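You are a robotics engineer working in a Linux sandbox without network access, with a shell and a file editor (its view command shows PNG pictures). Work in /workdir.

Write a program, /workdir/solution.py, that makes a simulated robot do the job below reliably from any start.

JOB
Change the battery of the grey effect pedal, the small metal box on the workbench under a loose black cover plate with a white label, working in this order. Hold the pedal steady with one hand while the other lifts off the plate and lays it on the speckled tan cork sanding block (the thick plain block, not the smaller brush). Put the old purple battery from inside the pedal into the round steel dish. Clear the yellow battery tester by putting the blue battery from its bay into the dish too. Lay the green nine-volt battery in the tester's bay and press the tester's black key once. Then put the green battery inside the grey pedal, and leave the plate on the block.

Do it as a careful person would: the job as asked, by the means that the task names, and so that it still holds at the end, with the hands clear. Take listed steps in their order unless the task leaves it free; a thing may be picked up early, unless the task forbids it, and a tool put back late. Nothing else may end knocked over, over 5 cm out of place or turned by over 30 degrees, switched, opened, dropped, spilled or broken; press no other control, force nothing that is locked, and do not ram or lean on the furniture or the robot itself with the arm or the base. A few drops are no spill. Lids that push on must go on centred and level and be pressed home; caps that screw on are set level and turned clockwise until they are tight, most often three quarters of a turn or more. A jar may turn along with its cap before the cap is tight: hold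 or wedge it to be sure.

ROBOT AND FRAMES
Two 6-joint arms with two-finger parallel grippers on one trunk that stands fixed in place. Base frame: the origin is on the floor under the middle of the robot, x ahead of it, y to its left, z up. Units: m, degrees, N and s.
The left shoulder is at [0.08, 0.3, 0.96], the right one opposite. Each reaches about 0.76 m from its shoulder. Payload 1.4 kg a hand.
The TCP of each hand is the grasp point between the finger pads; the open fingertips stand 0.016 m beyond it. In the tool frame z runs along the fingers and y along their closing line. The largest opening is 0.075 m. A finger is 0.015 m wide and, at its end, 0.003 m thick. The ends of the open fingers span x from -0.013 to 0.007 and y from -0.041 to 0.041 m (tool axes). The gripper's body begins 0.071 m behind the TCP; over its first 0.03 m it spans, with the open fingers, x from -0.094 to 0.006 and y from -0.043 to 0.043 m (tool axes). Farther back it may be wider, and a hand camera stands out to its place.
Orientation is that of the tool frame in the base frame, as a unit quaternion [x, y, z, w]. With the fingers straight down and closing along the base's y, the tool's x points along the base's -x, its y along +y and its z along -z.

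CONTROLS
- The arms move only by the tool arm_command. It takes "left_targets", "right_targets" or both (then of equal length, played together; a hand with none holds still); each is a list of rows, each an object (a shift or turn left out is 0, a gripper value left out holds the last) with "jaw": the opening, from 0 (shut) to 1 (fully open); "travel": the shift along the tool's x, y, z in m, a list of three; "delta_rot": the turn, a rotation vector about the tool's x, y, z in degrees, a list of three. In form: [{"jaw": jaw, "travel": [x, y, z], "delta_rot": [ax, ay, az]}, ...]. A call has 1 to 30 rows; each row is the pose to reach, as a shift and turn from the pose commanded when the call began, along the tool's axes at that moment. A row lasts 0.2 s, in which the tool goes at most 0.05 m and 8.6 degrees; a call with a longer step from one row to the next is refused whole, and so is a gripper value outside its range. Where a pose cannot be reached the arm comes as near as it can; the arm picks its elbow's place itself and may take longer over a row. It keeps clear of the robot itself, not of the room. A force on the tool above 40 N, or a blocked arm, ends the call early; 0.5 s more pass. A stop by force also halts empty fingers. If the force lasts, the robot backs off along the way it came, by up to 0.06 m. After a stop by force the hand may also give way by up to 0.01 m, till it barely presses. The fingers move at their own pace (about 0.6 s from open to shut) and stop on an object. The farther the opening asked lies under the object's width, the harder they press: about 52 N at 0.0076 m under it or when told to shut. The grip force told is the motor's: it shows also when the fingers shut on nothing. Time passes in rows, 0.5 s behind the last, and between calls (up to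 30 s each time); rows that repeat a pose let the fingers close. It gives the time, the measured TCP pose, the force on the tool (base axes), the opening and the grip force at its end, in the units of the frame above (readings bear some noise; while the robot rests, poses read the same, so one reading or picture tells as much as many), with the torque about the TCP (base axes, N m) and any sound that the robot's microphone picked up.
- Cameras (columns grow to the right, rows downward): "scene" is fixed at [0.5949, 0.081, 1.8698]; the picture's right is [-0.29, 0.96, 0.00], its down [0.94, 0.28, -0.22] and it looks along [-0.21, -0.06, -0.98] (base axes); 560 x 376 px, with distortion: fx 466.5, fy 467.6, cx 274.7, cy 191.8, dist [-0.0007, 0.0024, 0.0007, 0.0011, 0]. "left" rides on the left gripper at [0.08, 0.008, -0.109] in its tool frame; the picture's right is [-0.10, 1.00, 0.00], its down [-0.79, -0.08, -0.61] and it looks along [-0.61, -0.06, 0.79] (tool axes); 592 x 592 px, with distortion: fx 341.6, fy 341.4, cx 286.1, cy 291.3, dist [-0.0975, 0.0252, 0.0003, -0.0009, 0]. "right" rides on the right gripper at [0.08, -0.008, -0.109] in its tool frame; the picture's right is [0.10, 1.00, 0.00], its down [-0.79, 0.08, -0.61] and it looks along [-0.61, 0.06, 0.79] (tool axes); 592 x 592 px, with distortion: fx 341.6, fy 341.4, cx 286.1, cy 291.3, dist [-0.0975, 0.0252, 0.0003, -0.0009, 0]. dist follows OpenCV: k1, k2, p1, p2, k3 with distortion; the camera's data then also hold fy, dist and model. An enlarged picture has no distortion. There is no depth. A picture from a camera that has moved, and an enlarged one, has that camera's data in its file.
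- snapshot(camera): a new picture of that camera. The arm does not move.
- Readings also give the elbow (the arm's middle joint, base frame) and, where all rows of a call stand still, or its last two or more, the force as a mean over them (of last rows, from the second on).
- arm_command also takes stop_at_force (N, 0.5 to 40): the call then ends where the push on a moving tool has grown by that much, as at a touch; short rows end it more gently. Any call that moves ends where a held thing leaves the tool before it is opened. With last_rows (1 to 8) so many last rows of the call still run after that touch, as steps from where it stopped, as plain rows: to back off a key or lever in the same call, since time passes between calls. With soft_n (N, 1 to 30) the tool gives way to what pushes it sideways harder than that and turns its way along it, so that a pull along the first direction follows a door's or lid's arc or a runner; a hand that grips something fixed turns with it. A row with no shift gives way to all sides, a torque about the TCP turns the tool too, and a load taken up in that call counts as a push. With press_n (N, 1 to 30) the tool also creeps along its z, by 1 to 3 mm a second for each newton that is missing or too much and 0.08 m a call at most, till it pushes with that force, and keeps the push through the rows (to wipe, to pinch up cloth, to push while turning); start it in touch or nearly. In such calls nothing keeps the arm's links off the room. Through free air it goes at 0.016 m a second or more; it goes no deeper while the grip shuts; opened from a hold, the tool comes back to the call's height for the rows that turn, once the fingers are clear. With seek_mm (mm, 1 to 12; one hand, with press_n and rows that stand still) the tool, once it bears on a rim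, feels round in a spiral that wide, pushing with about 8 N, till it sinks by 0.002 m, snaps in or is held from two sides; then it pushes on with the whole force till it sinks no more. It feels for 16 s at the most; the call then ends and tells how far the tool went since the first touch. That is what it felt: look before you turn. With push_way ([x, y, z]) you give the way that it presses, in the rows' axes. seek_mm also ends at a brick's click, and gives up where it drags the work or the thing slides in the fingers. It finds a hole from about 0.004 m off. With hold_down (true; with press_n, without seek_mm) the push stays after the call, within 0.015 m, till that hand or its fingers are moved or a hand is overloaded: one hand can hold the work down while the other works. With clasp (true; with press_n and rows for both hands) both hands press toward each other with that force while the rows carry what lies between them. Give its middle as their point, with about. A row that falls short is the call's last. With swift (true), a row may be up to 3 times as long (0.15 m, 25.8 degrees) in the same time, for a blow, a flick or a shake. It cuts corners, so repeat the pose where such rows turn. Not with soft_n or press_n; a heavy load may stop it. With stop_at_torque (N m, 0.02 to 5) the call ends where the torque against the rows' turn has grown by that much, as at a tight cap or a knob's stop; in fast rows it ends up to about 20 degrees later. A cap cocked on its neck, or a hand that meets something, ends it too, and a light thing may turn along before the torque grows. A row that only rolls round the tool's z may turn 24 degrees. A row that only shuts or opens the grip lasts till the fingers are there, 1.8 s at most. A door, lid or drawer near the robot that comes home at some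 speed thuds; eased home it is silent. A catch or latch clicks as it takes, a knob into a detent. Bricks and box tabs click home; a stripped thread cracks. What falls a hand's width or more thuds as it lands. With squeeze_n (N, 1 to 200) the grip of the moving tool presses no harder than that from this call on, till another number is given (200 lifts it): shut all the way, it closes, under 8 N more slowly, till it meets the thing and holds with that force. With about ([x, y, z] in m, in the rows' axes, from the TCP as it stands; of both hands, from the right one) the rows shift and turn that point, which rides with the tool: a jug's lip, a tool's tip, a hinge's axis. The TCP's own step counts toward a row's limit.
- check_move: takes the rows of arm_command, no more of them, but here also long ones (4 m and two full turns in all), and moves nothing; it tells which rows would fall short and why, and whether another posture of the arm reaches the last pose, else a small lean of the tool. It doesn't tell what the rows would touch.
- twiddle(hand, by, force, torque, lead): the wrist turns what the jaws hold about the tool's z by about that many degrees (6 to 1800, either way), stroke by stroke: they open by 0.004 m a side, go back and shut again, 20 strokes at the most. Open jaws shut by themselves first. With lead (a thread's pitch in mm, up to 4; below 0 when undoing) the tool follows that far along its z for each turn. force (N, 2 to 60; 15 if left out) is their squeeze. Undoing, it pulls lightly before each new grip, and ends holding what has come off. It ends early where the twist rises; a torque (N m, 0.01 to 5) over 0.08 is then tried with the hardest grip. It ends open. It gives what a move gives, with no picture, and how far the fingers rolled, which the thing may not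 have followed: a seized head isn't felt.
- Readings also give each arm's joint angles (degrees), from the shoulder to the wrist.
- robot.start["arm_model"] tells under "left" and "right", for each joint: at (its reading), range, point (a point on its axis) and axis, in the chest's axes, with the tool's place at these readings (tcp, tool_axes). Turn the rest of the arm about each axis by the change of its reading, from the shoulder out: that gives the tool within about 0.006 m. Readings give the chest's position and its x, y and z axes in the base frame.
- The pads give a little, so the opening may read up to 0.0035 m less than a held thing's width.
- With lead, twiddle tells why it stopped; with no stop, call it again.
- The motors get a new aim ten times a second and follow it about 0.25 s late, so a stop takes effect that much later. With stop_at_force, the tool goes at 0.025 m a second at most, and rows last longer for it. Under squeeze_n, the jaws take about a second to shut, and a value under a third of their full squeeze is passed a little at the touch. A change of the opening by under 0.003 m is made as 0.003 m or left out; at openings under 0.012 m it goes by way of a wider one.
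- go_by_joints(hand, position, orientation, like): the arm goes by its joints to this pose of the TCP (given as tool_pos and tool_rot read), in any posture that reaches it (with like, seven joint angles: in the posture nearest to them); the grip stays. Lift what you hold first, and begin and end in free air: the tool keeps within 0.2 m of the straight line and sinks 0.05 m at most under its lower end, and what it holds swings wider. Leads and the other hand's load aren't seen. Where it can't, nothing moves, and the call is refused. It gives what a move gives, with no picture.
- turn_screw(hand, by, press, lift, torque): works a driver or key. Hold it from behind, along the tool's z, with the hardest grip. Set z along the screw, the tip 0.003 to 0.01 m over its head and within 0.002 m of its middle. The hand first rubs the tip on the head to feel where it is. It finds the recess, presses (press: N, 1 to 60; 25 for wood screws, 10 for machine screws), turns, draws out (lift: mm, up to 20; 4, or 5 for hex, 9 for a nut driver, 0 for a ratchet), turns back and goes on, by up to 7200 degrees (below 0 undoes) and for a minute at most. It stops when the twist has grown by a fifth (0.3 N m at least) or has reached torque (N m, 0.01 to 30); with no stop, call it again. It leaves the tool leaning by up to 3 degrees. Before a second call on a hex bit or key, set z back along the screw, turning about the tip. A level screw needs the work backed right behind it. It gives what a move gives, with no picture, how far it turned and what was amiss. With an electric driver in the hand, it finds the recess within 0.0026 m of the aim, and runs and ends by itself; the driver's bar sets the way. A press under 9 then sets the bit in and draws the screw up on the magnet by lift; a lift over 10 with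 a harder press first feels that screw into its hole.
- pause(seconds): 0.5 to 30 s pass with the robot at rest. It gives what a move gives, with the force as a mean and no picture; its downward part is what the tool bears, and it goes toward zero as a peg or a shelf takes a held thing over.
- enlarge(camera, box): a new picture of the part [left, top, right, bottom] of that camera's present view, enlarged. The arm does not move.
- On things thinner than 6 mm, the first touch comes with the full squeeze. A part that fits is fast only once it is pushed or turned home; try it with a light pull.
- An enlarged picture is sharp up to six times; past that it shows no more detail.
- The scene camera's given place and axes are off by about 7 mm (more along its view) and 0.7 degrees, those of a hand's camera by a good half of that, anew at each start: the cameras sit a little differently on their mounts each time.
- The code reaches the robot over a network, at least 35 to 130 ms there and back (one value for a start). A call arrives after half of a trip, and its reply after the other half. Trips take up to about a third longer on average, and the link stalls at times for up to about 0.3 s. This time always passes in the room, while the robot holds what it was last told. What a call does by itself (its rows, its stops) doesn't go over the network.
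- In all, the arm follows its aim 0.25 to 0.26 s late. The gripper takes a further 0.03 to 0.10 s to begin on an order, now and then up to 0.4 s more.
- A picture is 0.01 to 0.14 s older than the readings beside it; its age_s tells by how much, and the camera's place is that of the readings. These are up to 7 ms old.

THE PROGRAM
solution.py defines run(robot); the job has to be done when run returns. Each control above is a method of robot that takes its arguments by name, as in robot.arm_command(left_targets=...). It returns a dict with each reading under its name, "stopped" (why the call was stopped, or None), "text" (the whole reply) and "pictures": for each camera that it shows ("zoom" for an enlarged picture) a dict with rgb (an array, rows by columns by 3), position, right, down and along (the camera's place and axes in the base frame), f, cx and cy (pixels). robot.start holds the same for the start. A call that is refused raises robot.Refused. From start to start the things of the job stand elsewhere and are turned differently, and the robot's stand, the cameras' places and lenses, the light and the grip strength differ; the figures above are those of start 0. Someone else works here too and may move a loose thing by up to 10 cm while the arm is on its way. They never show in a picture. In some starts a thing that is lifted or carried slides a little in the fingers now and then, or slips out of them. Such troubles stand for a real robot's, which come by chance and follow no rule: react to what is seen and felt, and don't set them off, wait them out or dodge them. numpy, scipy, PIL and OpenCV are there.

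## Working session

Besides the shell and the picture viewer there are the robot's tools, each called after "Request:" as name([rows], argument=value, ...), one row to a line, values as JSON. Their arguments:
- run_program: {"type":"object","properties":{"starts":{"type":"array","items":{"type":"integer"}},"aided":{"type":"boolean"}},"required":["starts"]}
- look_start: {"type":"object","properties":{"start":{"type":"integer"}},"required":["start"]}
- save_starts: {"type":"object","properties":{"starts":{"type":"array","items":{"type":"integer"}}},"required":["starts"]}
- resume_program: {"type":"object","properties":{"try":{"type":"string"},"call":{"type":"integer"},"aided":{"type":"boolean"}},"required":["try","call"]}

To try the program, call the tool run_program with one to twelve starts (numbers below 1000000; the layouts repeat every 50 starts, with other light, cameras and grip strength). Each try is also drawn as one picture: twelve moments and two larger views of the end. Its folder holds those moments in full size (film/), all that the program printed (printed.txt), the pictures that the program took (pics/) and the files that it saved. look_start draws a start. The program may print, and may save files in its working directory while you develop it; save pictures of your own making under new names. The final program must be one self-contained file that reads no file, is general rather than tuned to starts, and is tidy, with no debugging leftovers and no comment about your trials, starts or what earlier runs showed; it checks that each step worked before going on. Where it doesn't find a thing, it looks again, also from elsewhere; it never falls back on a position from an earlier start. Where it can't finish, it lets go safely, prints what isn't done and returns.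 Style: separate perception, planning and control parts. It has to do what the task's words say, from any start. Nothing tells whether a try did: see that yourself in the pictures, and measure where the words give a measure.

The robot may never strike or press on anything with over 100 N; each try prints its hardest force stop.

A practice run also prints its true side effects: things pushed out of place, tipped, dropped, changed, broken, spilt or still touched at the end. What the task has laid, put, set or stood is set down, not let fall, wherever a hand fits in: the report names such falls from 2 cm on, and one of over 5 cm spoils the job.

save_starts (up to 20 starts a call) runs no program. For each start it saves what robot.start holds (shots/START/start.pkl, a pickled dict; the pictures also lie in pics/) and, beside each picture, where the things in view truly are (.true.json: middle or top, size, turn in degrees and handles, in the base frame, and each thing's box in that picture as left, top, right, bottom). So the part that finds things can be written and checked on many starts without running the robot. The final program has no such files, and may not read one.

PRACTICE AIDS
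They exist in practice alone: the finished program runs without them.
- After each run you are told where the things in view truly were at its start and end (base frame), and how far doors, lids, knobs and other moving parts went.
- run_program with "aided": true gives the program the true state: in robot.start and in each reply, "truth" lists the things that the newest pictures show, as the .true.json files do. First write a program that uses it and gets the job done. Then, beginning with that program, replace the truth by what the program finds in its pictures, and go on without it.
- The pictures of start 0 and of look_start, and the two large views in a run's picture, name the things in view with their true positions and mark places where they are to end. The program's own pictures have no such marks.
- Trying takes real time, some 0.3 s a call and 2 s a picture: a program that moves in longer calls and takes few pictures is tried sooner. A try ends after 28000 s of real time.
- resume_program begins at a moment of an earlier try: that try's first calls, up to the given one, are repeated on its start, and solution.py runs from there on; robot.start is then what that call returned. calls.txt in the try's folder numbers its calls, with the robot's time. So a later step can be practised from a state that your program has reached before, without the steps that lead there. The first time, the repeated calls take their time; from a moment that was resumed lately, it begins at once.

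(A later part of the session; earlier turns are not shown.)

Request:
run_program(starts=[40,41,42,43,44,45,46,47,48,49])

```text
start 40: the program ran to its end; ended at 354 s after 190 calls; force stops 0; side effects: none; picture: runs/055_start40/film.png
truly, at the start (base frame, m): grey effect pedal middle [0.47, -0.02, 0.904], turned 0.0 degrees; pedal base plate middle [0.445, -0.014, 0.929], turned 0.0 degrees; sanding block middle [0.389, 0.159, 0.895], turned 15.0 degrees; old nine-volt battery middle [0.498, -0.021, 0.904], turned -90.0 degrees; steel parts dish middle [0.55, 0.15, 0.901], turned -90.0 degrees; blue nine-volt battery middle [0.502, -0.175, 0.902], turned -90.0 degrees; green nine-volt battery middle [0.422, -0.129, 0.888], turned -34.0 degrees; tester bay top [0.502, -0.173, 0.894], turned -90.0 degrees; battery test key middle [0.502, -0.235, 0.909], slid to -0.0 (shut 0.0, open 0.002); battery tester middle [0.52, -0.2, 0.893], turned -90.0 degrees; desoldering wick middle [0.691, 0.164, 0.884], turned -20.0 degrees; scorched soldering board middle [0.715, 0.315, 0.883], turned -90.0 degrees; top bench drawer middle [0.535, -0.62, 0.76], slid to 0.0 (shut 0.0, open 0.36); red plectrum middle [0.664, 0.095, 0.881], turned -60.0 degrees; spare guitar neck middle [0.678, -0.459, 0.89], turned -90.0 degrees; blue plectrum middle [0.66, 0.059, 0.881], turned 10.0 degrees
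truly, at the end (base frame, m): grey effect pedal middle [0.47, -0.02, 0.904], turned -1.0 degrees; pedal base plate middle [0.394, 0.158, 0.911], turned 15.0 degrees; old nine-volt battery middle [0.536, 0.168, 0.902], turned 29.0 degrees; steel parts dish middle [0.55, 0.15, 0.901], turned -90.0 degrees; blue nine-volt battery middle [0.571, 0.133, 0.902], turned -152.0 degrees; green nine-volt battery middle [0.501, -0.018, 0.904], turned -91.0 degrees; tester bay top [0.501, -0.173, 0.894], turned -89.0 degrees; battery test key middle [0.501, -0.235, 0.909], slid to -0.0 (shut 0.0, open 0.002); battery tester middle [0.519, -0.2, 0.893], turned -89.0 degrees; grey pedal jack middle [0.445, -0.059, 0.902], turned to 0.0 degrees (shut 0.0, open 8.0); volume pot middle [0.675, 0.32, 0.903], turned -90.0 degrees; pot holding block middle [0.675, 0.305, 0.895], turned -90.0 degrees; red hookup wire middle [0.675, 0.288, 0.908], turned -90.0 degrees
truly, parts that move: battery test key slides from 0 (shut) to 2 (open) mm: -0 at the start, -0 to 2 on the way, -0 at the end; top bench drawer slides from 0 (shut) to 360 (open) mm: 0 at the start, 0 to 0 on the way, 0 at the end; grey pedal jack turns from 0 (shut) to 8 (open) degrees: 0 at the start, 0 to 0 on the way, 0 at the end
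The battery is changed.

start 41: the program ran to its end; ended at 374 s after 209 calls; force stops 0; side effects: none; picture: runs/055_start41/film.png
truly, at the start (base frame, m): grey effect pedal middle [0.47, -0.02, 0.904], turned 0.0 degrees; pedal base plate middle [0.445, -0.014, 0.929], turned 0.0 degrees; sanding block middle [0.39, 0.204, 0.895], turned -146.0 degrees; old nine-volt battery middle [0.498, -0.021, 0.904], turned -90.0 degrees; steel parts dish middle [0.55, 0.15, 0.901], turned -90.0 degrees; blue nine-volt battery middle [0.502, -0.175, 0.902], turned -90.0 degrees; green nine-volt battery middle [0.47, -0.1, 0.888], turned 37.0 degrees; tester bay top [0.502, -0.173, 0.894], turned -90.0 degrees; battery test key middle [0.502, -0.235, 0.909], slid to -0.0 (shut 0.0, open 0.002); battery tester middle [0.52, -0.2, 0.893], turned -90.0 degrees; desoldering wick middle [0.691, 0.164, 0.884], turned -20.0 degrees; scorched soldering board middle [0.715, 0.315, 0.883], turned -90.0 degrees; top bench drawer middle [0.535, -0.62, 0.76], slid to 0.0 (shut 0.0, open 0.36); red plectrum middle [0.664, 0.095, 0.881], turned -60.0 degrees; spare guitar neck middle [0.678, -0.459, 0.89], turned -90.0 degrees; blue plectrum middle [0.66, 0.059, 0.881], turned 10.0 degrees
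truly, at the end (base frame, m): grey effect pedal middle [0.47, -0.02, 0.904], turned 0.0 degrees; pedal base plate middle [0.391, 0.204, 0.911], turned 34.0 degrees; old nine-volt battery middle [0.552, 0.176, 0.902], turned 1.0 degrees; steel parts dish middle [0.55, 0.15, 0.901], turned -90.0 degrees; blue nine-volt battery middle [0.556, 0.127, 0.902], turned -29.0 degrees; green nine-volt battery middle [0.5, -0.021, 0.904], turned -90.0 degrees; tester bay top [0.505, -0.174, 0.894], turned -90.0 degrees; battery test key middle [0.505, -0.236, 0.909], slid to -0.0 (shut 0.0, open 0.002); battery tester middle [0.523, -0.2, 0.893], turned -90.0 degrees; grey pedal jack middle [0.445, -0.058, 0.902], turned to 0.0 degrees (shut 0.0, open 8.0); volume pot middle [0.675, 0.32, 0.903], turned -90.0 degrees; pot holding block middle [0.675, 0.305, 0.895], turned -90.0 degrees; red hookup wire middle [0.675, 0.288, 0.908], turned -90.0 degrees
truly, parts that move: battery test key slides from 0 (shut) to 2 (open) mm: -0 at the start, -0 to 2 on the way, -0 at the end; top bench drawer slides from 0 (shut) to 360 (open) mm: 0 at the start, 0 to 0 on the way, 0 at the end; grey pedal jack turns from 0 (shut) to 8 (open) degrees: 0 at the start, 0 to 0 on the way, 0 at the end
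The battery is changed.

start 42: the program ran to its end; ended at 361 s after 195 calls; force stops 0; side effects: none; picture: runs/055_start42/film.png
truly, at the start (base frame, m): grey effect pedal middle [0.47, 0.03, 0.904], turned 0.0 degrees; pedal base plate middle [0.445, 0.036, 0.929], turned 0.0 degrees; sanding block middle [0.393, 0.217, 0.895], turned 9.0 degrees; old nine-volt battery middle [0.498, 0.029, 0.904], turned -90.0 degrees; steel parts dish middle [0.546, 0.25, 0.901], turned -87.0 degrees; blue nine-volt battery middle [0.502, -0.125, 0.902], turned -90.0 degrees; green nine-volt battery middle [0.373, -0.074, 0.888], turned -63.0 degrees; tester bay top [0.502, -0.123, 0.894], turned -90.0 degrees; battery test key middle [0.502, -0.185, 0.909], slid to -0.0 (shut 0.0, open 0.002); battery tester middle [0.52, -0.15, 0.893], turned -90.0 degrees; top bench drawer middle [0.535, -0.57, 0.76], slid to 0.0 (shut 0.0, open 0.36); pot holding block middle [0.675, 0.355, 0.895], turned -90.0 degrees; red hookup wire middle [0.675, 0.338, 0.908], turned -90.0 degrees; volume pot middle [0.675, 0.37, 0.903], turned -90.0 degrees; desoldering wick middle [0.691, 0.214, 0.884], turned -20.0 degrees; red plectrum middle [0.664, 0.145, 0.881], turned -60.0 degrees
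truly, at the end (base frame, m): grey effect pedal middle [0.47, 0.029, 0.904], turned 0.0 degrees; pedal base plate middle [0.396, 0.217, 0.911], turned 9.0 degrees; old nine-volt battery middle [0.546, 0.277, 0.902], turned 0.0 degrees; steel parts dish middle [0.546, 0.25, 0.901], turned -87.0 degrees; blue nine-volt battery middle [0.551, 0.224, 0.902], turned 0.0 degrees; green nine-volt battery middle [0.5, 0.03, 0.904], turned -90.0 degrees; tester bay top [0.502, -0.124, 0.894], turned -89.0 degrees; battery test key middle [0.502, -0.186, 0.909], slid to -0.0 (shut 0.0, open 0.002); battery tester middle [0.52, -0.151, 0.893], turned -89.0 degrees; grey pedal jack middle [0.446, -0.009, 0.902], turned to 0.0 degrees (shut 0.0, open 8.0); volume pot middle [0.675, 0.37, 0.903], turned -90.0 degrees; red hookup wire middle [0.675, 0.338, 0.908], turned -90.0 degrees; pot holding block middle [0.675, 0.355, 0.895], turned -90.0 degrees; spare guitar neck middle [0.678, -0.409, 0.89], turned -90.0 degrees
truly, parts that move: battery test key slides from 0 (shut) to 2 (open) mm: -0 at the start, -0 to 2 on the way, -0 at the end; top bench drawer slides from 0 (shut) to 360 (open) mm: 0 at the start, 0 to 0 on the way, 0 at the end; grey pedal jack turns from 0 (shut) to 8 (open) degrees: 0 at the start, 0 to 0 on the way, 0 at the end
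The battery is changed.

start 43: the program ran to its end; ended at 330 s after 186 calls; force stops 0; side effects: none; picture: runs/055_start43/film.png
truly, at the start (base frame, m): grey effect pedal middle [0.47, -0.02, 0.904], turned 0.0 degrees; pedal base plate middle [0.445, -0.014, 0.929], turned 0.0 degrees; sanding block middle [0.401, 0.193, 0.895], turned -148.0 degrees; old nine-volt battery middle [0.498, -0.021, 0.904], turned -90.0 degrees; steel parts dish middle [0.55, 0.15, 0.901], turned -90.0 degrees; blue nine-volt battery middle [0.502, -0.175, 0.902], turned -90.0 degrees; green nine-volt battery middle [0.424, -0.108, 0.888], turned 89.0 degrees; tester bay top [0.502, -0.173, 0.894], turned -90.0 degrees; battery test key middle [0.502, -0.235, 0.909], slid to -0.0 (shut 0.0, open 0.002); battery tester middle [0.52, -0.2, 0.893], turned -90.0 degrees; grey pedal jack middle [0.446, -0.059, 0.902], turned to 0.0 degrees (shut 0.0, open 8.0); desoldering wick middle [0.691, 0.164, 0.884], turned -20.0 degrees; scorched soldering board middle [0.715, 0.315, 0.883], turned -90.0 degrees; top bench drawer middle [0.535, -0.62, 0.76], slid to 0.0 (shut 0.0, open 0.36); red plectrum middle [0.664, 0.095, 0.881], turned -60.0 degrees; spare guitar neck middle [0.678, -0.459, 0.89], turned -90.0 degrees
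truly, at the end (base frame, m): grey effect pedal middle [0.47, -0.02, 0.904], turned 0.0 degrees; pedal base plate middle [0.402, 0.193, 0.911], turned 32.0 degrees; sanding block middle [0.401, 0.193, 0.895], turned -148.0 degrees; old nine-volt battery middle [0.572, 0.166, 0.902], turned -60.0 degrees; steel parts dish middle [0.55, 0.15, 0.901], turned -90.0 degrees; blue nine-volt battery middle [0.534, 0.134, 0.902], turned -59.0 degrees; green nine-volt battery middle [0.501, -0.02, 0.904], turned -90.0 degrees; tester bay top [0.502, -0.174, 0.894], turned -90.0 degrees; battery test key middle [0.502, -0.236, 0.909], slid to -0.0 (shut 0.0, open 0.002); battery tester middle [0.52, -0.201, 0.893], turned -90.0 degrees; grey pedal jack middle [0.446, -0.059, 0.902], turned to 0.0 degrees (shut 0.0, open 8.0); volume pot middle [0.675, 0.32, 0.903], turned -90.0 degrees; pot holding block middle [0.675, 0.305, 0.895], turned -90.0 degrees; red hookup wire middle [0.675, 0.288, 0.908], turned -90.0 degrees
truly, parts that move: battery test key slides from 0 (shut) to 2 (open) mm: -0 at the start, -0 to 2 on the way, -0 at the end; grey pedal jack turns from 0 (shut) to 8 (open) degrees: 0 at the start, 0 to 0 on the way, 0 at the end; top bench drawer slides from 0 (shut) to 360 (open) mm: 0 at the start, 0 to 0 on the way, 0 at the end
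The battery is changed.

start 44: the program ran to its end; ended at 455 s after 266 calls; force stops 0; side effects: none; picture: runs/055_start44/film.png
truly, at the start (base frame, m): grey effect pedal middle [0.52, 0.03, 0.904], turned 0.0 degrees; pedal base plate middle [0.495, 0.036, 0.929], turned 0.0 degrees; sanding block middle [0.419, 0.174, 0.895], turned -86.0 degrees; old nine-volt battery middle [0.548, 0.029, 0.904], turned -90.0 degrees; steel parts dish middle [0.6, 0.2, 0.901], turned -90.0 degrees; blue nine-volt battery middle [0.552, -0.125, 0.902], turned -90.0 degrees; green nine-volt battery middle [0.422, -0.009, 0.888], turned 64.0 degrees; tester bay top [0.552, -0.123, 0.894], turned -90.0 degrees; battery test key middle [0.552, -0.185, 0.909], slid to -0.0 (shut 0.0, open 0.002); battery tester middle [0.57, -0.15, 0.893], turned -90.0 degrees; top bench drawer middle [0.585, -0.57, 0.76], slid to 0.0 (shut 0.0, open 0.36); red plectrum middle [0.714, 0.145, 0.881], turned -60.0 degrees; spare guitar neck middle [0.728, -0.409, 0.89], turned -90.0 degrees; blue plectrum middle [0.71, 0.109, 0.881], turned 10.0 degrees
truly, at the end (base frame, m): grey effect pedal middle [0.52, 0.028, 0.904], turned 0.0 degrees; pedal base plate middle [0.42, 0.173, 0.911], turned -86.0 degrees; sanding block middle [0.419, 0.174, 0.895], turned -86.0 degrees; old nine-volt battery middle [0.606, 0.174, 0.902], turned 1.0 degrees; steel parts dish middle [0.6, 0.2, 0.901], turned -90.0 degrees; blue nine-volt battery middle [0.584, 0.217, 0.902], turned 30.0 degrees; green nine-volt battery middle [0.548, 0.027, 0.904], turned -80.0 degrees; tester bay top [0.555, -0.123, 0.894], turned -91.0 degrees; battery test key middle [0.554, -0.184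, 0.909], slid to -0.0 (shut 0.0, open 0.002); battery tester middle [0.572, -0.15, 0.893], turned -91.0 degrees; grey pedal jack middle [0.496, -0.01, 0.902], turned to 0.0 degrees (shut 0.0, open 8.0)
truly, parts that move: battery test key slides from 0 (shut) to 2 (open) mm: -0 at the start, -0 to 2 on the way, -0 at the end; top bench drawer slides from 0 (shut) to 360 (open) mm: 0 at the start, 0 to 0 on the way, 0 at the end; grey pedal jack turns from 0 (shut) to 8 (open) degrees: 0 at the start, 0 to 0 on the way, 0 at the end; second bench drawer slides from 0 (shut) to 360 (open) mm: 0 at the start, 0 to 0 on the way, 0 at the end
The battery is changed.

start 45: the program ran to its end; ended at 393 s after 206 calls; force stops 0; side effects: none; picture: runs/055_start45/film.png
truly, at the start (base frame, m): grey effect pedal middle [0.47, 0.03, 0.904], turned 0.0 degrees; pedal base plate middle [0.445, 0.036, 0.929], turned 0.0 degrees; sanding block middle [0.399, 0.266, 0.895], turned -47.0 degrees; old nine-volt battery middle [0.498, 0.029, 0.904], turned -90.0 degrees; steel parts dish middle [0.55, 0.2, 0.901], turned -90.0 degrees; blue nine-volt battery middle [0.502, -0.125, 0.902], turned -90.0 degrees; green nine-volt battery middle [0.379, -0.095, 0.888], turned 63.0 degrees; tester bay top [0.502, -0.123, 0.894], turned -90.0 degrees; battery test key middle [0.502, -0.185, 0.909], slid to -0.0 (shut 0.0, open 0.002); battery tester middle [0.52, -0.15, 0.893], turned -90.0 degrees; pot holding block middle [0.675, 0.355, 0.895], turned -90.0 degrees; red hookup wire middle [0.675, 0.338, 0.908], turned -90.0 degrees; top bench drawer middle [0.535, -0.57, 0.76], slid to 0.0 (shut 0.0, open 0.36); desoldering wick middle [0.691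, 0.214, 0.884], turned -20.0 degrees; volume pot middle [0.675, 0.37, 0.903], turned -90.0 degrees; red plectrum middle [0.664, 0.145, 0.881], turned -60.0 degrees
truly, at the end (base frame, m): grey effect pedal middle [0.472, 0.03, 0.904], turned 0.0 degrees; pedal base plate middle [0.4, 0.266, 0.911], turned -47.0 degrees; old nine-volt battery middle [0.574, 0.181, 0.902], turned 30.0 degrees; steel parts dish middle [0.55, 0.2, 0.901], turned -90.0 degrees; blue nine-volt battery middle [0.532, 0.219, 0.902], turned -120.0 degrees; green nine-volt battery middle [0.505, 0.031, 0.904], turned -91.0 degrees; tester bay top [0.503, -0.123, 0.894], turned -90.0 degrees; battery test key middle [0.502, -0.185, 0.909], slid to -0.0 (shut 0.0, open 0.002); battery tester middle [0.52, -0.15, 0.893], turned -90.0 degrees; grey pedal jack middle [0.448, -0.009, 0.902], turned to 0.0 degrees (shut 0.0, open 8.0); volume pot middle [0.675, 0.37, 0.903], turned -90.0 degrees; red hookup wire middle [0.675, 0.338, 0.908], turned -90.0 degrees; pot holding block middle [0.675, 0.355, 0.895], turned -90.0 degrees; spare guitar neck middle [0.678, -0.409, 0.89], turned -90.0 degrees; desoldering wick middle [0.691, 0.214, 0.884], turned -20.0 degrees
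truly, parts that move: battery test key slides from 0 (shut) to 2 (open) mm: -0 at the start, -0 to 2 on the way, -0 at the end; top bench drawer slides from 0 (shut) to 360 (open) mm: 0 at the start, 0 to 0 on the way, 0 at the end; grey pedal jack turns from 0 (shut) to 8 (open) degrees: 0 at the start, 0 to 0 on the way, 0 at the end
The battery is changed.

start 46: the program ran to its end; ended at 386 s after 197 calls; force stops 0; side effects: none; picture: runs/055_start46/film.png
truly, at the start (base frame, m): grey effect pedal middle [0.47, 0.03, 0.904], turned 0.0 degrees; pedal base plate middle [0.445, 0.036, 0.929], turned 0.0 degrees; sanding block middle [0.395, 0.215, 0.895], turned 92.0 degrees; old nine-volt battery middle [0.498, 0.029, 0.904], turned -90.0 degrees; steel parts dish middle [0.55, 0.2, 0.901], turned -90.0 degrees; blue nine-volt battery middle [0.502, -0.125, 0.902], turned -90.0 degrees; green nine-volt battery middle [0.369, -0.102, 0.888], turned 117.0 degrees; tester bay top [0.502, -0.123, 0.894], turned -90.0 degrees; battery test key middle [0.502, -0.185, 0.909], slid to -0.0 (shut 0.0, open 0.002); battery tester middle [0.52, -0.15, 0.893], turned -90.0 degrees; top bench drawer middle [0.535, -0.57, 0.76], slid to 0.0 (shut 0.0, open 0.36); desoldering wick middle [0.691, 0.214, 0.884], turned -20.0 degrees; red plectrum middle [0.664, 0.145, 0.881], turned -60.0 degrees; spare guitar neck middle [0.678, -0.409, 0.89], turned -90.0 degrees; blue plectrum middle [0.66, 0.109, 0.881], turned 10.0 degrees; scorched soldering board middle [0.715, 0.365, 0.883], turned -90.0 degrees
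truly, at the end (base frame, m): grey effect pedal middle [0.471, 0.03, 0.904], turned 0.0 degrees; pedal base plate middle [0.398, 0.216, 0.911], turned -89.0 degrees; old nine-volt battery middle [0.569, 0.183, 0.902], turned 29.0 degrees; steel parts dish middle [0.55, 0.2, 0.901], turned -90.0 degrees; blue nine-volt battery middle [0.533, 0.219, 0.902], turned 30.0 degrees; green nine-volt battery middle [0.503, 0.031, 0.904], turned -90.0 degrees; tester bay top [0.501, -0.123, 0.894], turned -89.0 degrees; battery test key middle [0.502, -0.185, 0.909], slid to -0.0 (shut 0.0, open 0.002); battery tester middle [0.519, -0.15, 0.893], turned -89.0 degrees; grey pedal jack middle [0.447, -0.009, 0.902], turned to 0.0 degrees (shut 0.0, open 8.0); volume pot middle [0.675, 0.37, 0.903], turned -90.0 degrees; red hookup wire middle [0.675, 0.338, 0.908], turned -90.0 degrees; pot holding block middle [0.675, 0.355, 0.895], turned -90.0 degrees
truly, parts that move: battery test key slides from 0 (shut) to 2 (open) mm: -0 at the start, -0 to 2 on the way, -0 at the end; top bench drawer slides from 0 (shut) to 360 (open) mm: 0 at the start, 0 to 0 on the way, 0 at the end; second bench drawer slides from 0 (shut) to 360 (open) mm: 0 at the start, 0 to 0 on the way, 0 at the end; grey pedal jack turns from 0 (shut) to 8 (open) degrees: 0 at the start, 0 to 0 on the way, 0 at the end
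The battery is changed.

start 47: the program ran to its end; ended at 389 s after 211 calls; force stops 0; side effects: none; picture: runs/055_start47/film.png
truly, at the start (base frame, m): grey effect pedal middle [0.52, 0.03, 0.904], turned 0.0 degrees; pedal base plate middle [0.495, 0.036, 0.929], turned 0.0 degrees; sanding block middle [0.445, 0.254, 0.895], turned 18.0 degrees; old nine-volt battery middle [0.548, 0.029, 0.904], turned -90.0 degrees; steel parts dish middle [0.6, 0.2, 0.901], turned -90.0 degrees; blue nine-volt battery middle [0.552, -0.125, 0.902], turned -90.0 degrees; green nine-volt battery middle [0.469, -0.116, 0.888], turned 20.0 degrees; tester bay top [0.552, -0.123, 0.894], turned -90.0 degrees; battery test key middle [0.552, -0.185, 0.909], slid to -0.0 (shut 0.0, open 0.002); battery tester middle [0.57, -0.15, 0.893], turned -90.0 degrees; grey pedal jack middle [0.496, -0.009, 0.902], turned to 0.0 degrees (shut 0.0, open 8.0); top bench drawer middle [0.585, -0.57, 0.76], slid to 0.0 (shut 0.0, open 0.36); pot holding block middle [0.725, 0.355, 0.895], turned -90.0 degrees; red hookup wire middle [0.725, 0.338, 0.908], turned -90.0 degrees; volume pot middle [0.725, 0.37, 0.903], turned -90.0 degrees; desoldering wick middle [0.741, 0.214, 0.884], turned -20.0 degrees
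truly, at the end (base frame, m): grey effect pedal middle [0.52, 0.03, 0.904], turned 1.0 degrees; pedal base plate middle [0.45, 0.254, 0.911], turned 19.0 degrees; sanding block middle [0.445, 0.254, 0.895], turned 18.0 degrees; old nine-volt battery middle [0.585, 0.182, 0.902], turned -59.0 degrees; steel parts dish middle [0.6, 0.2, 0.901], turned -90.0 degrees; blue nine-volt battery middle [0.622, 0.218, 0.902], turned -30.0 degrees; green nine-volt battery middle [0.552, 0.031, 0.904], turned -89.0 degrees; tester bay top [0.557, -0.125, 0.894], turned -90.0 degrees; battery test key middle [0.556, -0.187, 0.909], slid to -0.0 (shut 0.0, open 0.002); battery tester middle [0.574, -0.152, 0.893], turned -90.0 degrees; grey pedal jack middle [0.496, -0.01, 0.902], turned to 0.0 degrees (shut 0.0, open 8.0)
truly, parts that move: battery test key slides from 0 (shut) to 2 (open) mm: -0 at the start, -0 to 2 on the way, -0 at the end; grey pedal jack turns from 0 (shut) to 8 (open) degrees: 0 at the start, 0 to 0 on the way, 0 at the end; top bench drawer slides from 0 (shut) to 360 (open) mm: 0 at the start, 0 to 0 on the way, 0 at the end
The battery is changed.

start 48: the program ran to its end; ended at 311 s after 174 calls; force stops 0; side effects: none; picture: runs/055_start48/film.png
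truly, at the start (base frame, m): grey effect pedal middle [0.47, -0.07, 0.904], turned 0.0 degrees; pedal base plate middle [0.445, -0.064, 0.929], turned 0.0 degrees; sanding block middle [0.412, 0.17, 0.895], turned 110.0 degrees; old nine-volt battery middle [0.498, -0.071, 0.904], turned -90.0 degrees; steel parts dish middle [0.55, 0.1, 0.901], turned -90.0 degrees; blue nine-volt battery middle [0.502, -0.225, 0.902], turned -90.0 degrees; green nine-volt battery middle [0.36, -0.147, 0.888], turned 22.0 degrees; tester bay top [0.502, -0.223, 0.894], turned -90.0 degrees; battery test key middle [0.502, -0.285, 0.909], slid to -0.0 (shut 0.0, open 0.002); battery tester middle [0.52, -0.25, 0.893], turned -90.0 degrees; grey pedal jack middle [0.446, -0.109, 0.902], turned to 0.0 degrees (shut 0.0, open 8.0); volume pot middle [0.675, 0.27, 0.903], turned -90.0 degrees; pot holding block middle [0.675, 0.255, 0.895], turned -90.0 degrees; red hookup wire middle [0.675, 0.238, 0.908], turned -90.0 degrees; scorched soldering board middle [0.715, 0.265, 0.883], turned -90.0 degrees; desoldering wick middle [0.691, 0.114, 0.884], turned -20.0 degrees
truly, at the end (base frame, m): grey effect pedal middle [0.47, -0.07, 0.904], turned 0.0 degrees; pedal base plate middle [0.416, 0.17, 0.911], turned -70.0 degrees; sanding block middle [0.412, 0.17, 0.895], turned 110.0 degrees; old nine-volt battery middle [0.538, 0.086, 0.902], turned -150.0 degrees; steel parts dish middle [0.55, 0.1, 0.901], turned -90.0 degrees; blue nine-volt battery middle [0.571, 0.121, 0.902], turned -59.0 degrees; green nine-volt battery middle [0.5, -0.068, 0.904], turned -89.0 degrees; tester bay top [0.504, -0.224, 0.894], turned -90.0 degrees; battery test key middle [0.503, -0.285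, 0.909], slid to -0.0 (shut 0.0, open 0.002); battery tester middle [0.521, -0.25, 0.893], turned -90.0 degrees; grey pedal jack middle [0.446, -0.109, 0.902], turned to 0.0 degrees (shut 0.0, open 8.0); volume pot middle [0.675, 0.27, 0.903], turned -90.0 degrees; pot holding block middle [0.675, 0.255, 0.895], turned -90.0 degrees; red hookup wire middle [0.675, 0.238, 0.908], turned -90.0 degrees
truly, parts that move: battery test key slides from 0 (shut) to 2 (open) mm: -0 at the start, -0 to 2 on the way, -0 at the end; grey pedal jack turns from 0 (shut) to 8 (open) degrees: 0 at the start, 0 to 0 on the way, 0 at the end; case latch wing turns from 0 (shut) to 180 (open) degrees: 0 at the start, 0 to 0 on the way, 0 at the end
The battery is changed.

start 49: the program ran to its end; ended at 486 s after 231 calls; force stops 0; side effects: none; picture: runs/055_start49/film.png
truly, at the start (base frame, m): grey effect pedal middle [0.52, 0.03, 0.904], turned 0.0 degrees; pedal base plate middle [0.495, 0.036, 0.929], turned 0.0 degrees; sanding block middle [0.419, 0.155, 0.895], turned 84.0 degrees; old nine-volt battery middle [0.548, 0.029, 0.904], turned -90.0 degrees; steel parts dish middle [0.584, 0.175, 0.901], turned 96.0 degrees; blue nine-volt battery middle [0.552, -0.125, 0.902], turned -90.0 degrees; green nine-volt battery middle [0.429, -0.097, 0.888], turned 23.0 degrees; tester bay top [0.552, -0.123, 0.894], turned -90.0 degrees; battery test key middle [0.552, -0.185, 0.909], slid to -0.0 (shut 0.0, open 0.002); battery tester middle [0.57, -0.15, 0.893], turned -90.0 degrees; top bench drawer middle [0.585, -0.57, 0.76], slid to 0.0 (shut 0.0, open 0.36); spare guitar neck middle [0.728, -0.409, 0.89], turned -90.0 degrees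; blue plectrum middle [0.71, 0.109, 0.881], turned 10.0 degrees
truly, at the end (base frame, m): grey effect pedal middle [0.521, 0.032, 0.904], turned 0.0 degrees; pedal base plate middle [0.423, 0.152, 0.911], turned -97.0 degrees; sanding block middle [0.419, 0.155, 0.895], turned 84.0 degrees; old nine-volt battery middle [0.571, 0.154, 0.902], turned -30.0 degrees; steel parts dish middle [0.584, 0.175, 0.901], turned 96.0 degrees; blue nine-volt battery middle [0.608, 0.192, 0.902], turned -31.0 degrees; green nine-volt battery middle [0.556, 0.033, 0.904], turned -90.0 degrees; tester bay top [0.555, -0.121, 0.894], turned -91.0 degrees; battery test key middle [0.554, -0.182, 0.909], slid to -0.0 (shut 0.0, open 0.002); battery tester middle [0.572, -0.148, 0.893], turned -91.0 degrees; grey pedal jack middle [0.497, -0.007, 0.902], turned to 0.0 degrees (shut 0.0, open 8.0)
truly, parts that move: battery test key slides from 0 (shut) to 2 (open) mm: -0 at the start, -0 to 2 on the way, -0 at the end; top bench drawer slides from 0 (shut) to 360 (open) mm: 0 at the start, 0 to 0 on the way, 0 at the end; grey pedal jack turns from 0 (shut) to 8 (open) degrees: 0 at the start, 0 to 0 on the way, 0 at the end
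Trying again: the blue battery slipped out of the right hand.
Trying again: the blue battery is not where it was.
The battery is changed.
```

```bash
cd /workdir && ls runs/055_start49/film | tr '\n' ' '; cmp solution.py runs/055_start49/solution.py && echo same; python3 - <<'EOF'
import cv2,glob,numpy as np
ims=[]
for s in range(40,50):
    f=sorted(glob.glob(f'runs/055_start{s}/pics/*scene*.*g'))[-1]; im=cv2.imread(f)
    im=cv2.resize(im[130:360,60:460],None,fx=1.0,fy=1.0); cv2.putText(im,str(s),(5,20),0,.7,(255,255,255),2); ims.append(im)
ims+= [np.zeros_like(ims[0])]*2
cv2.imwrite('view/ends.png',np.vstack([np.hstack(ims[k:k+3]) for k in range(0,12,3)]))
EOF
```

```text
00_0s.png 01_29s.png 02_62s.png 03_97s.png 04_119s.png 05_158s.png 06_186s.png 07_239s.png 08_281s.png 09_342s.png 10_402s.png 11_486s.png same
```

View /workdir/view/ends.png

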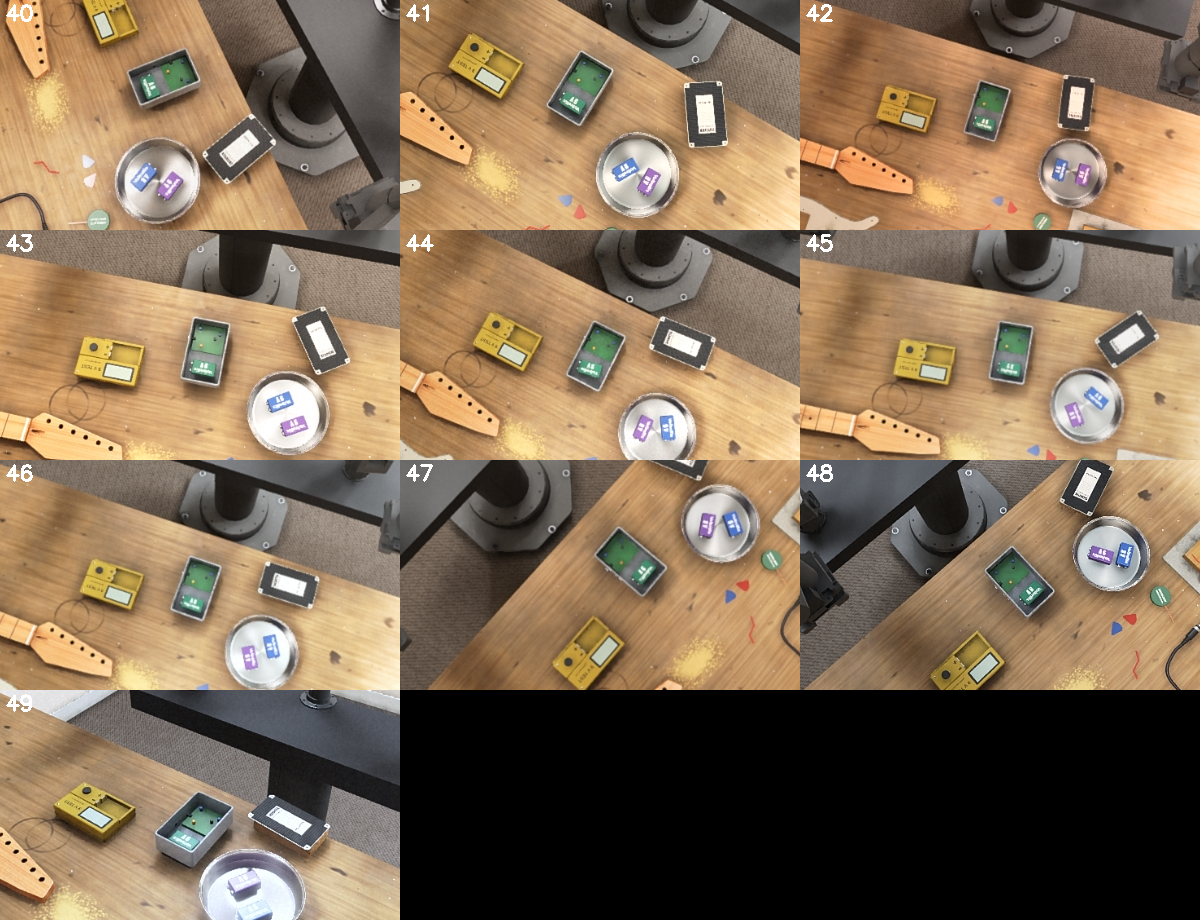

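View /workdir/runs/055_start49/film.png

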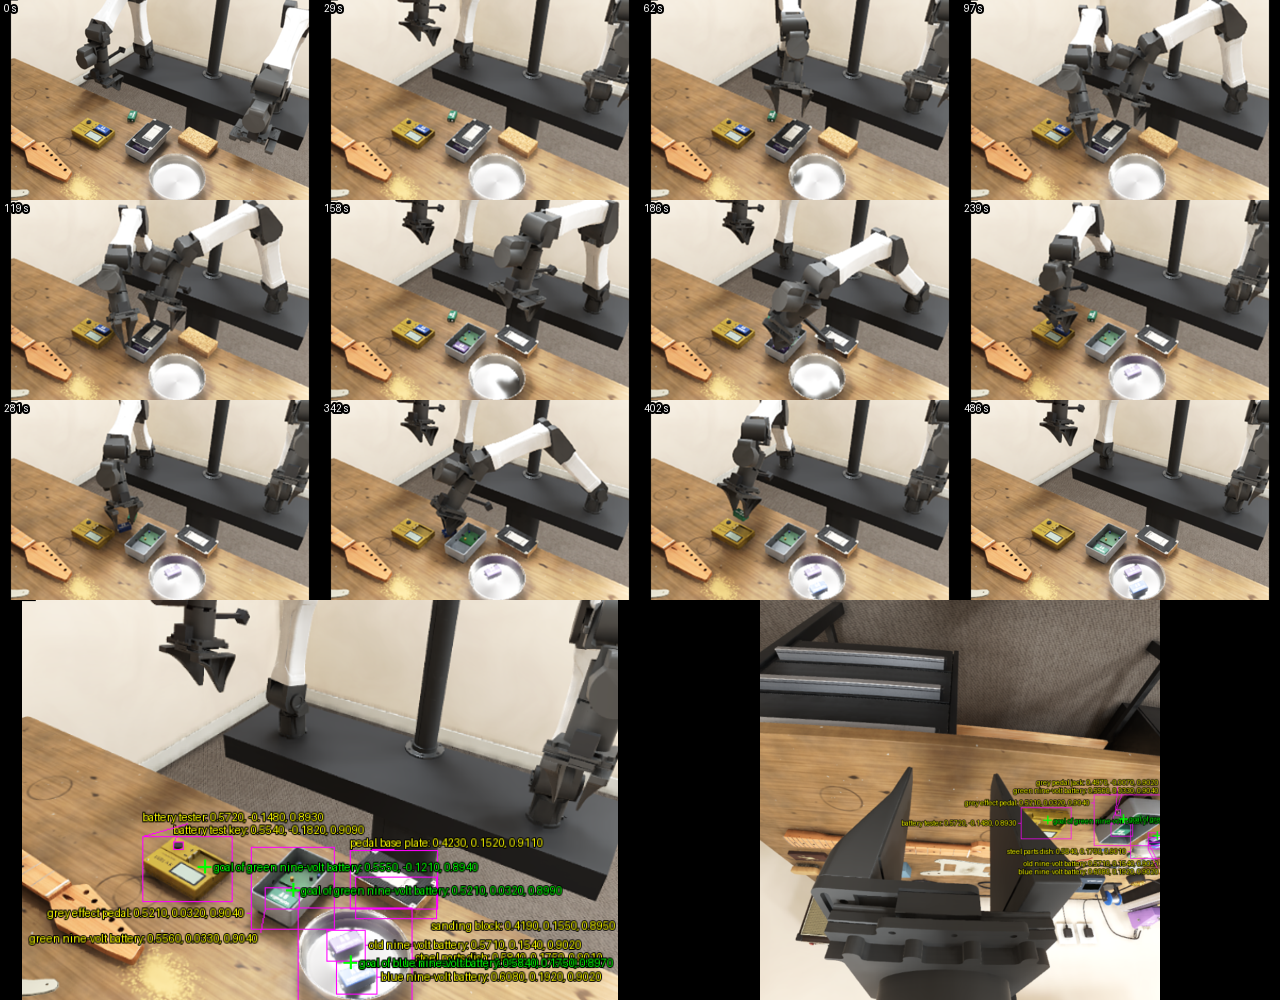

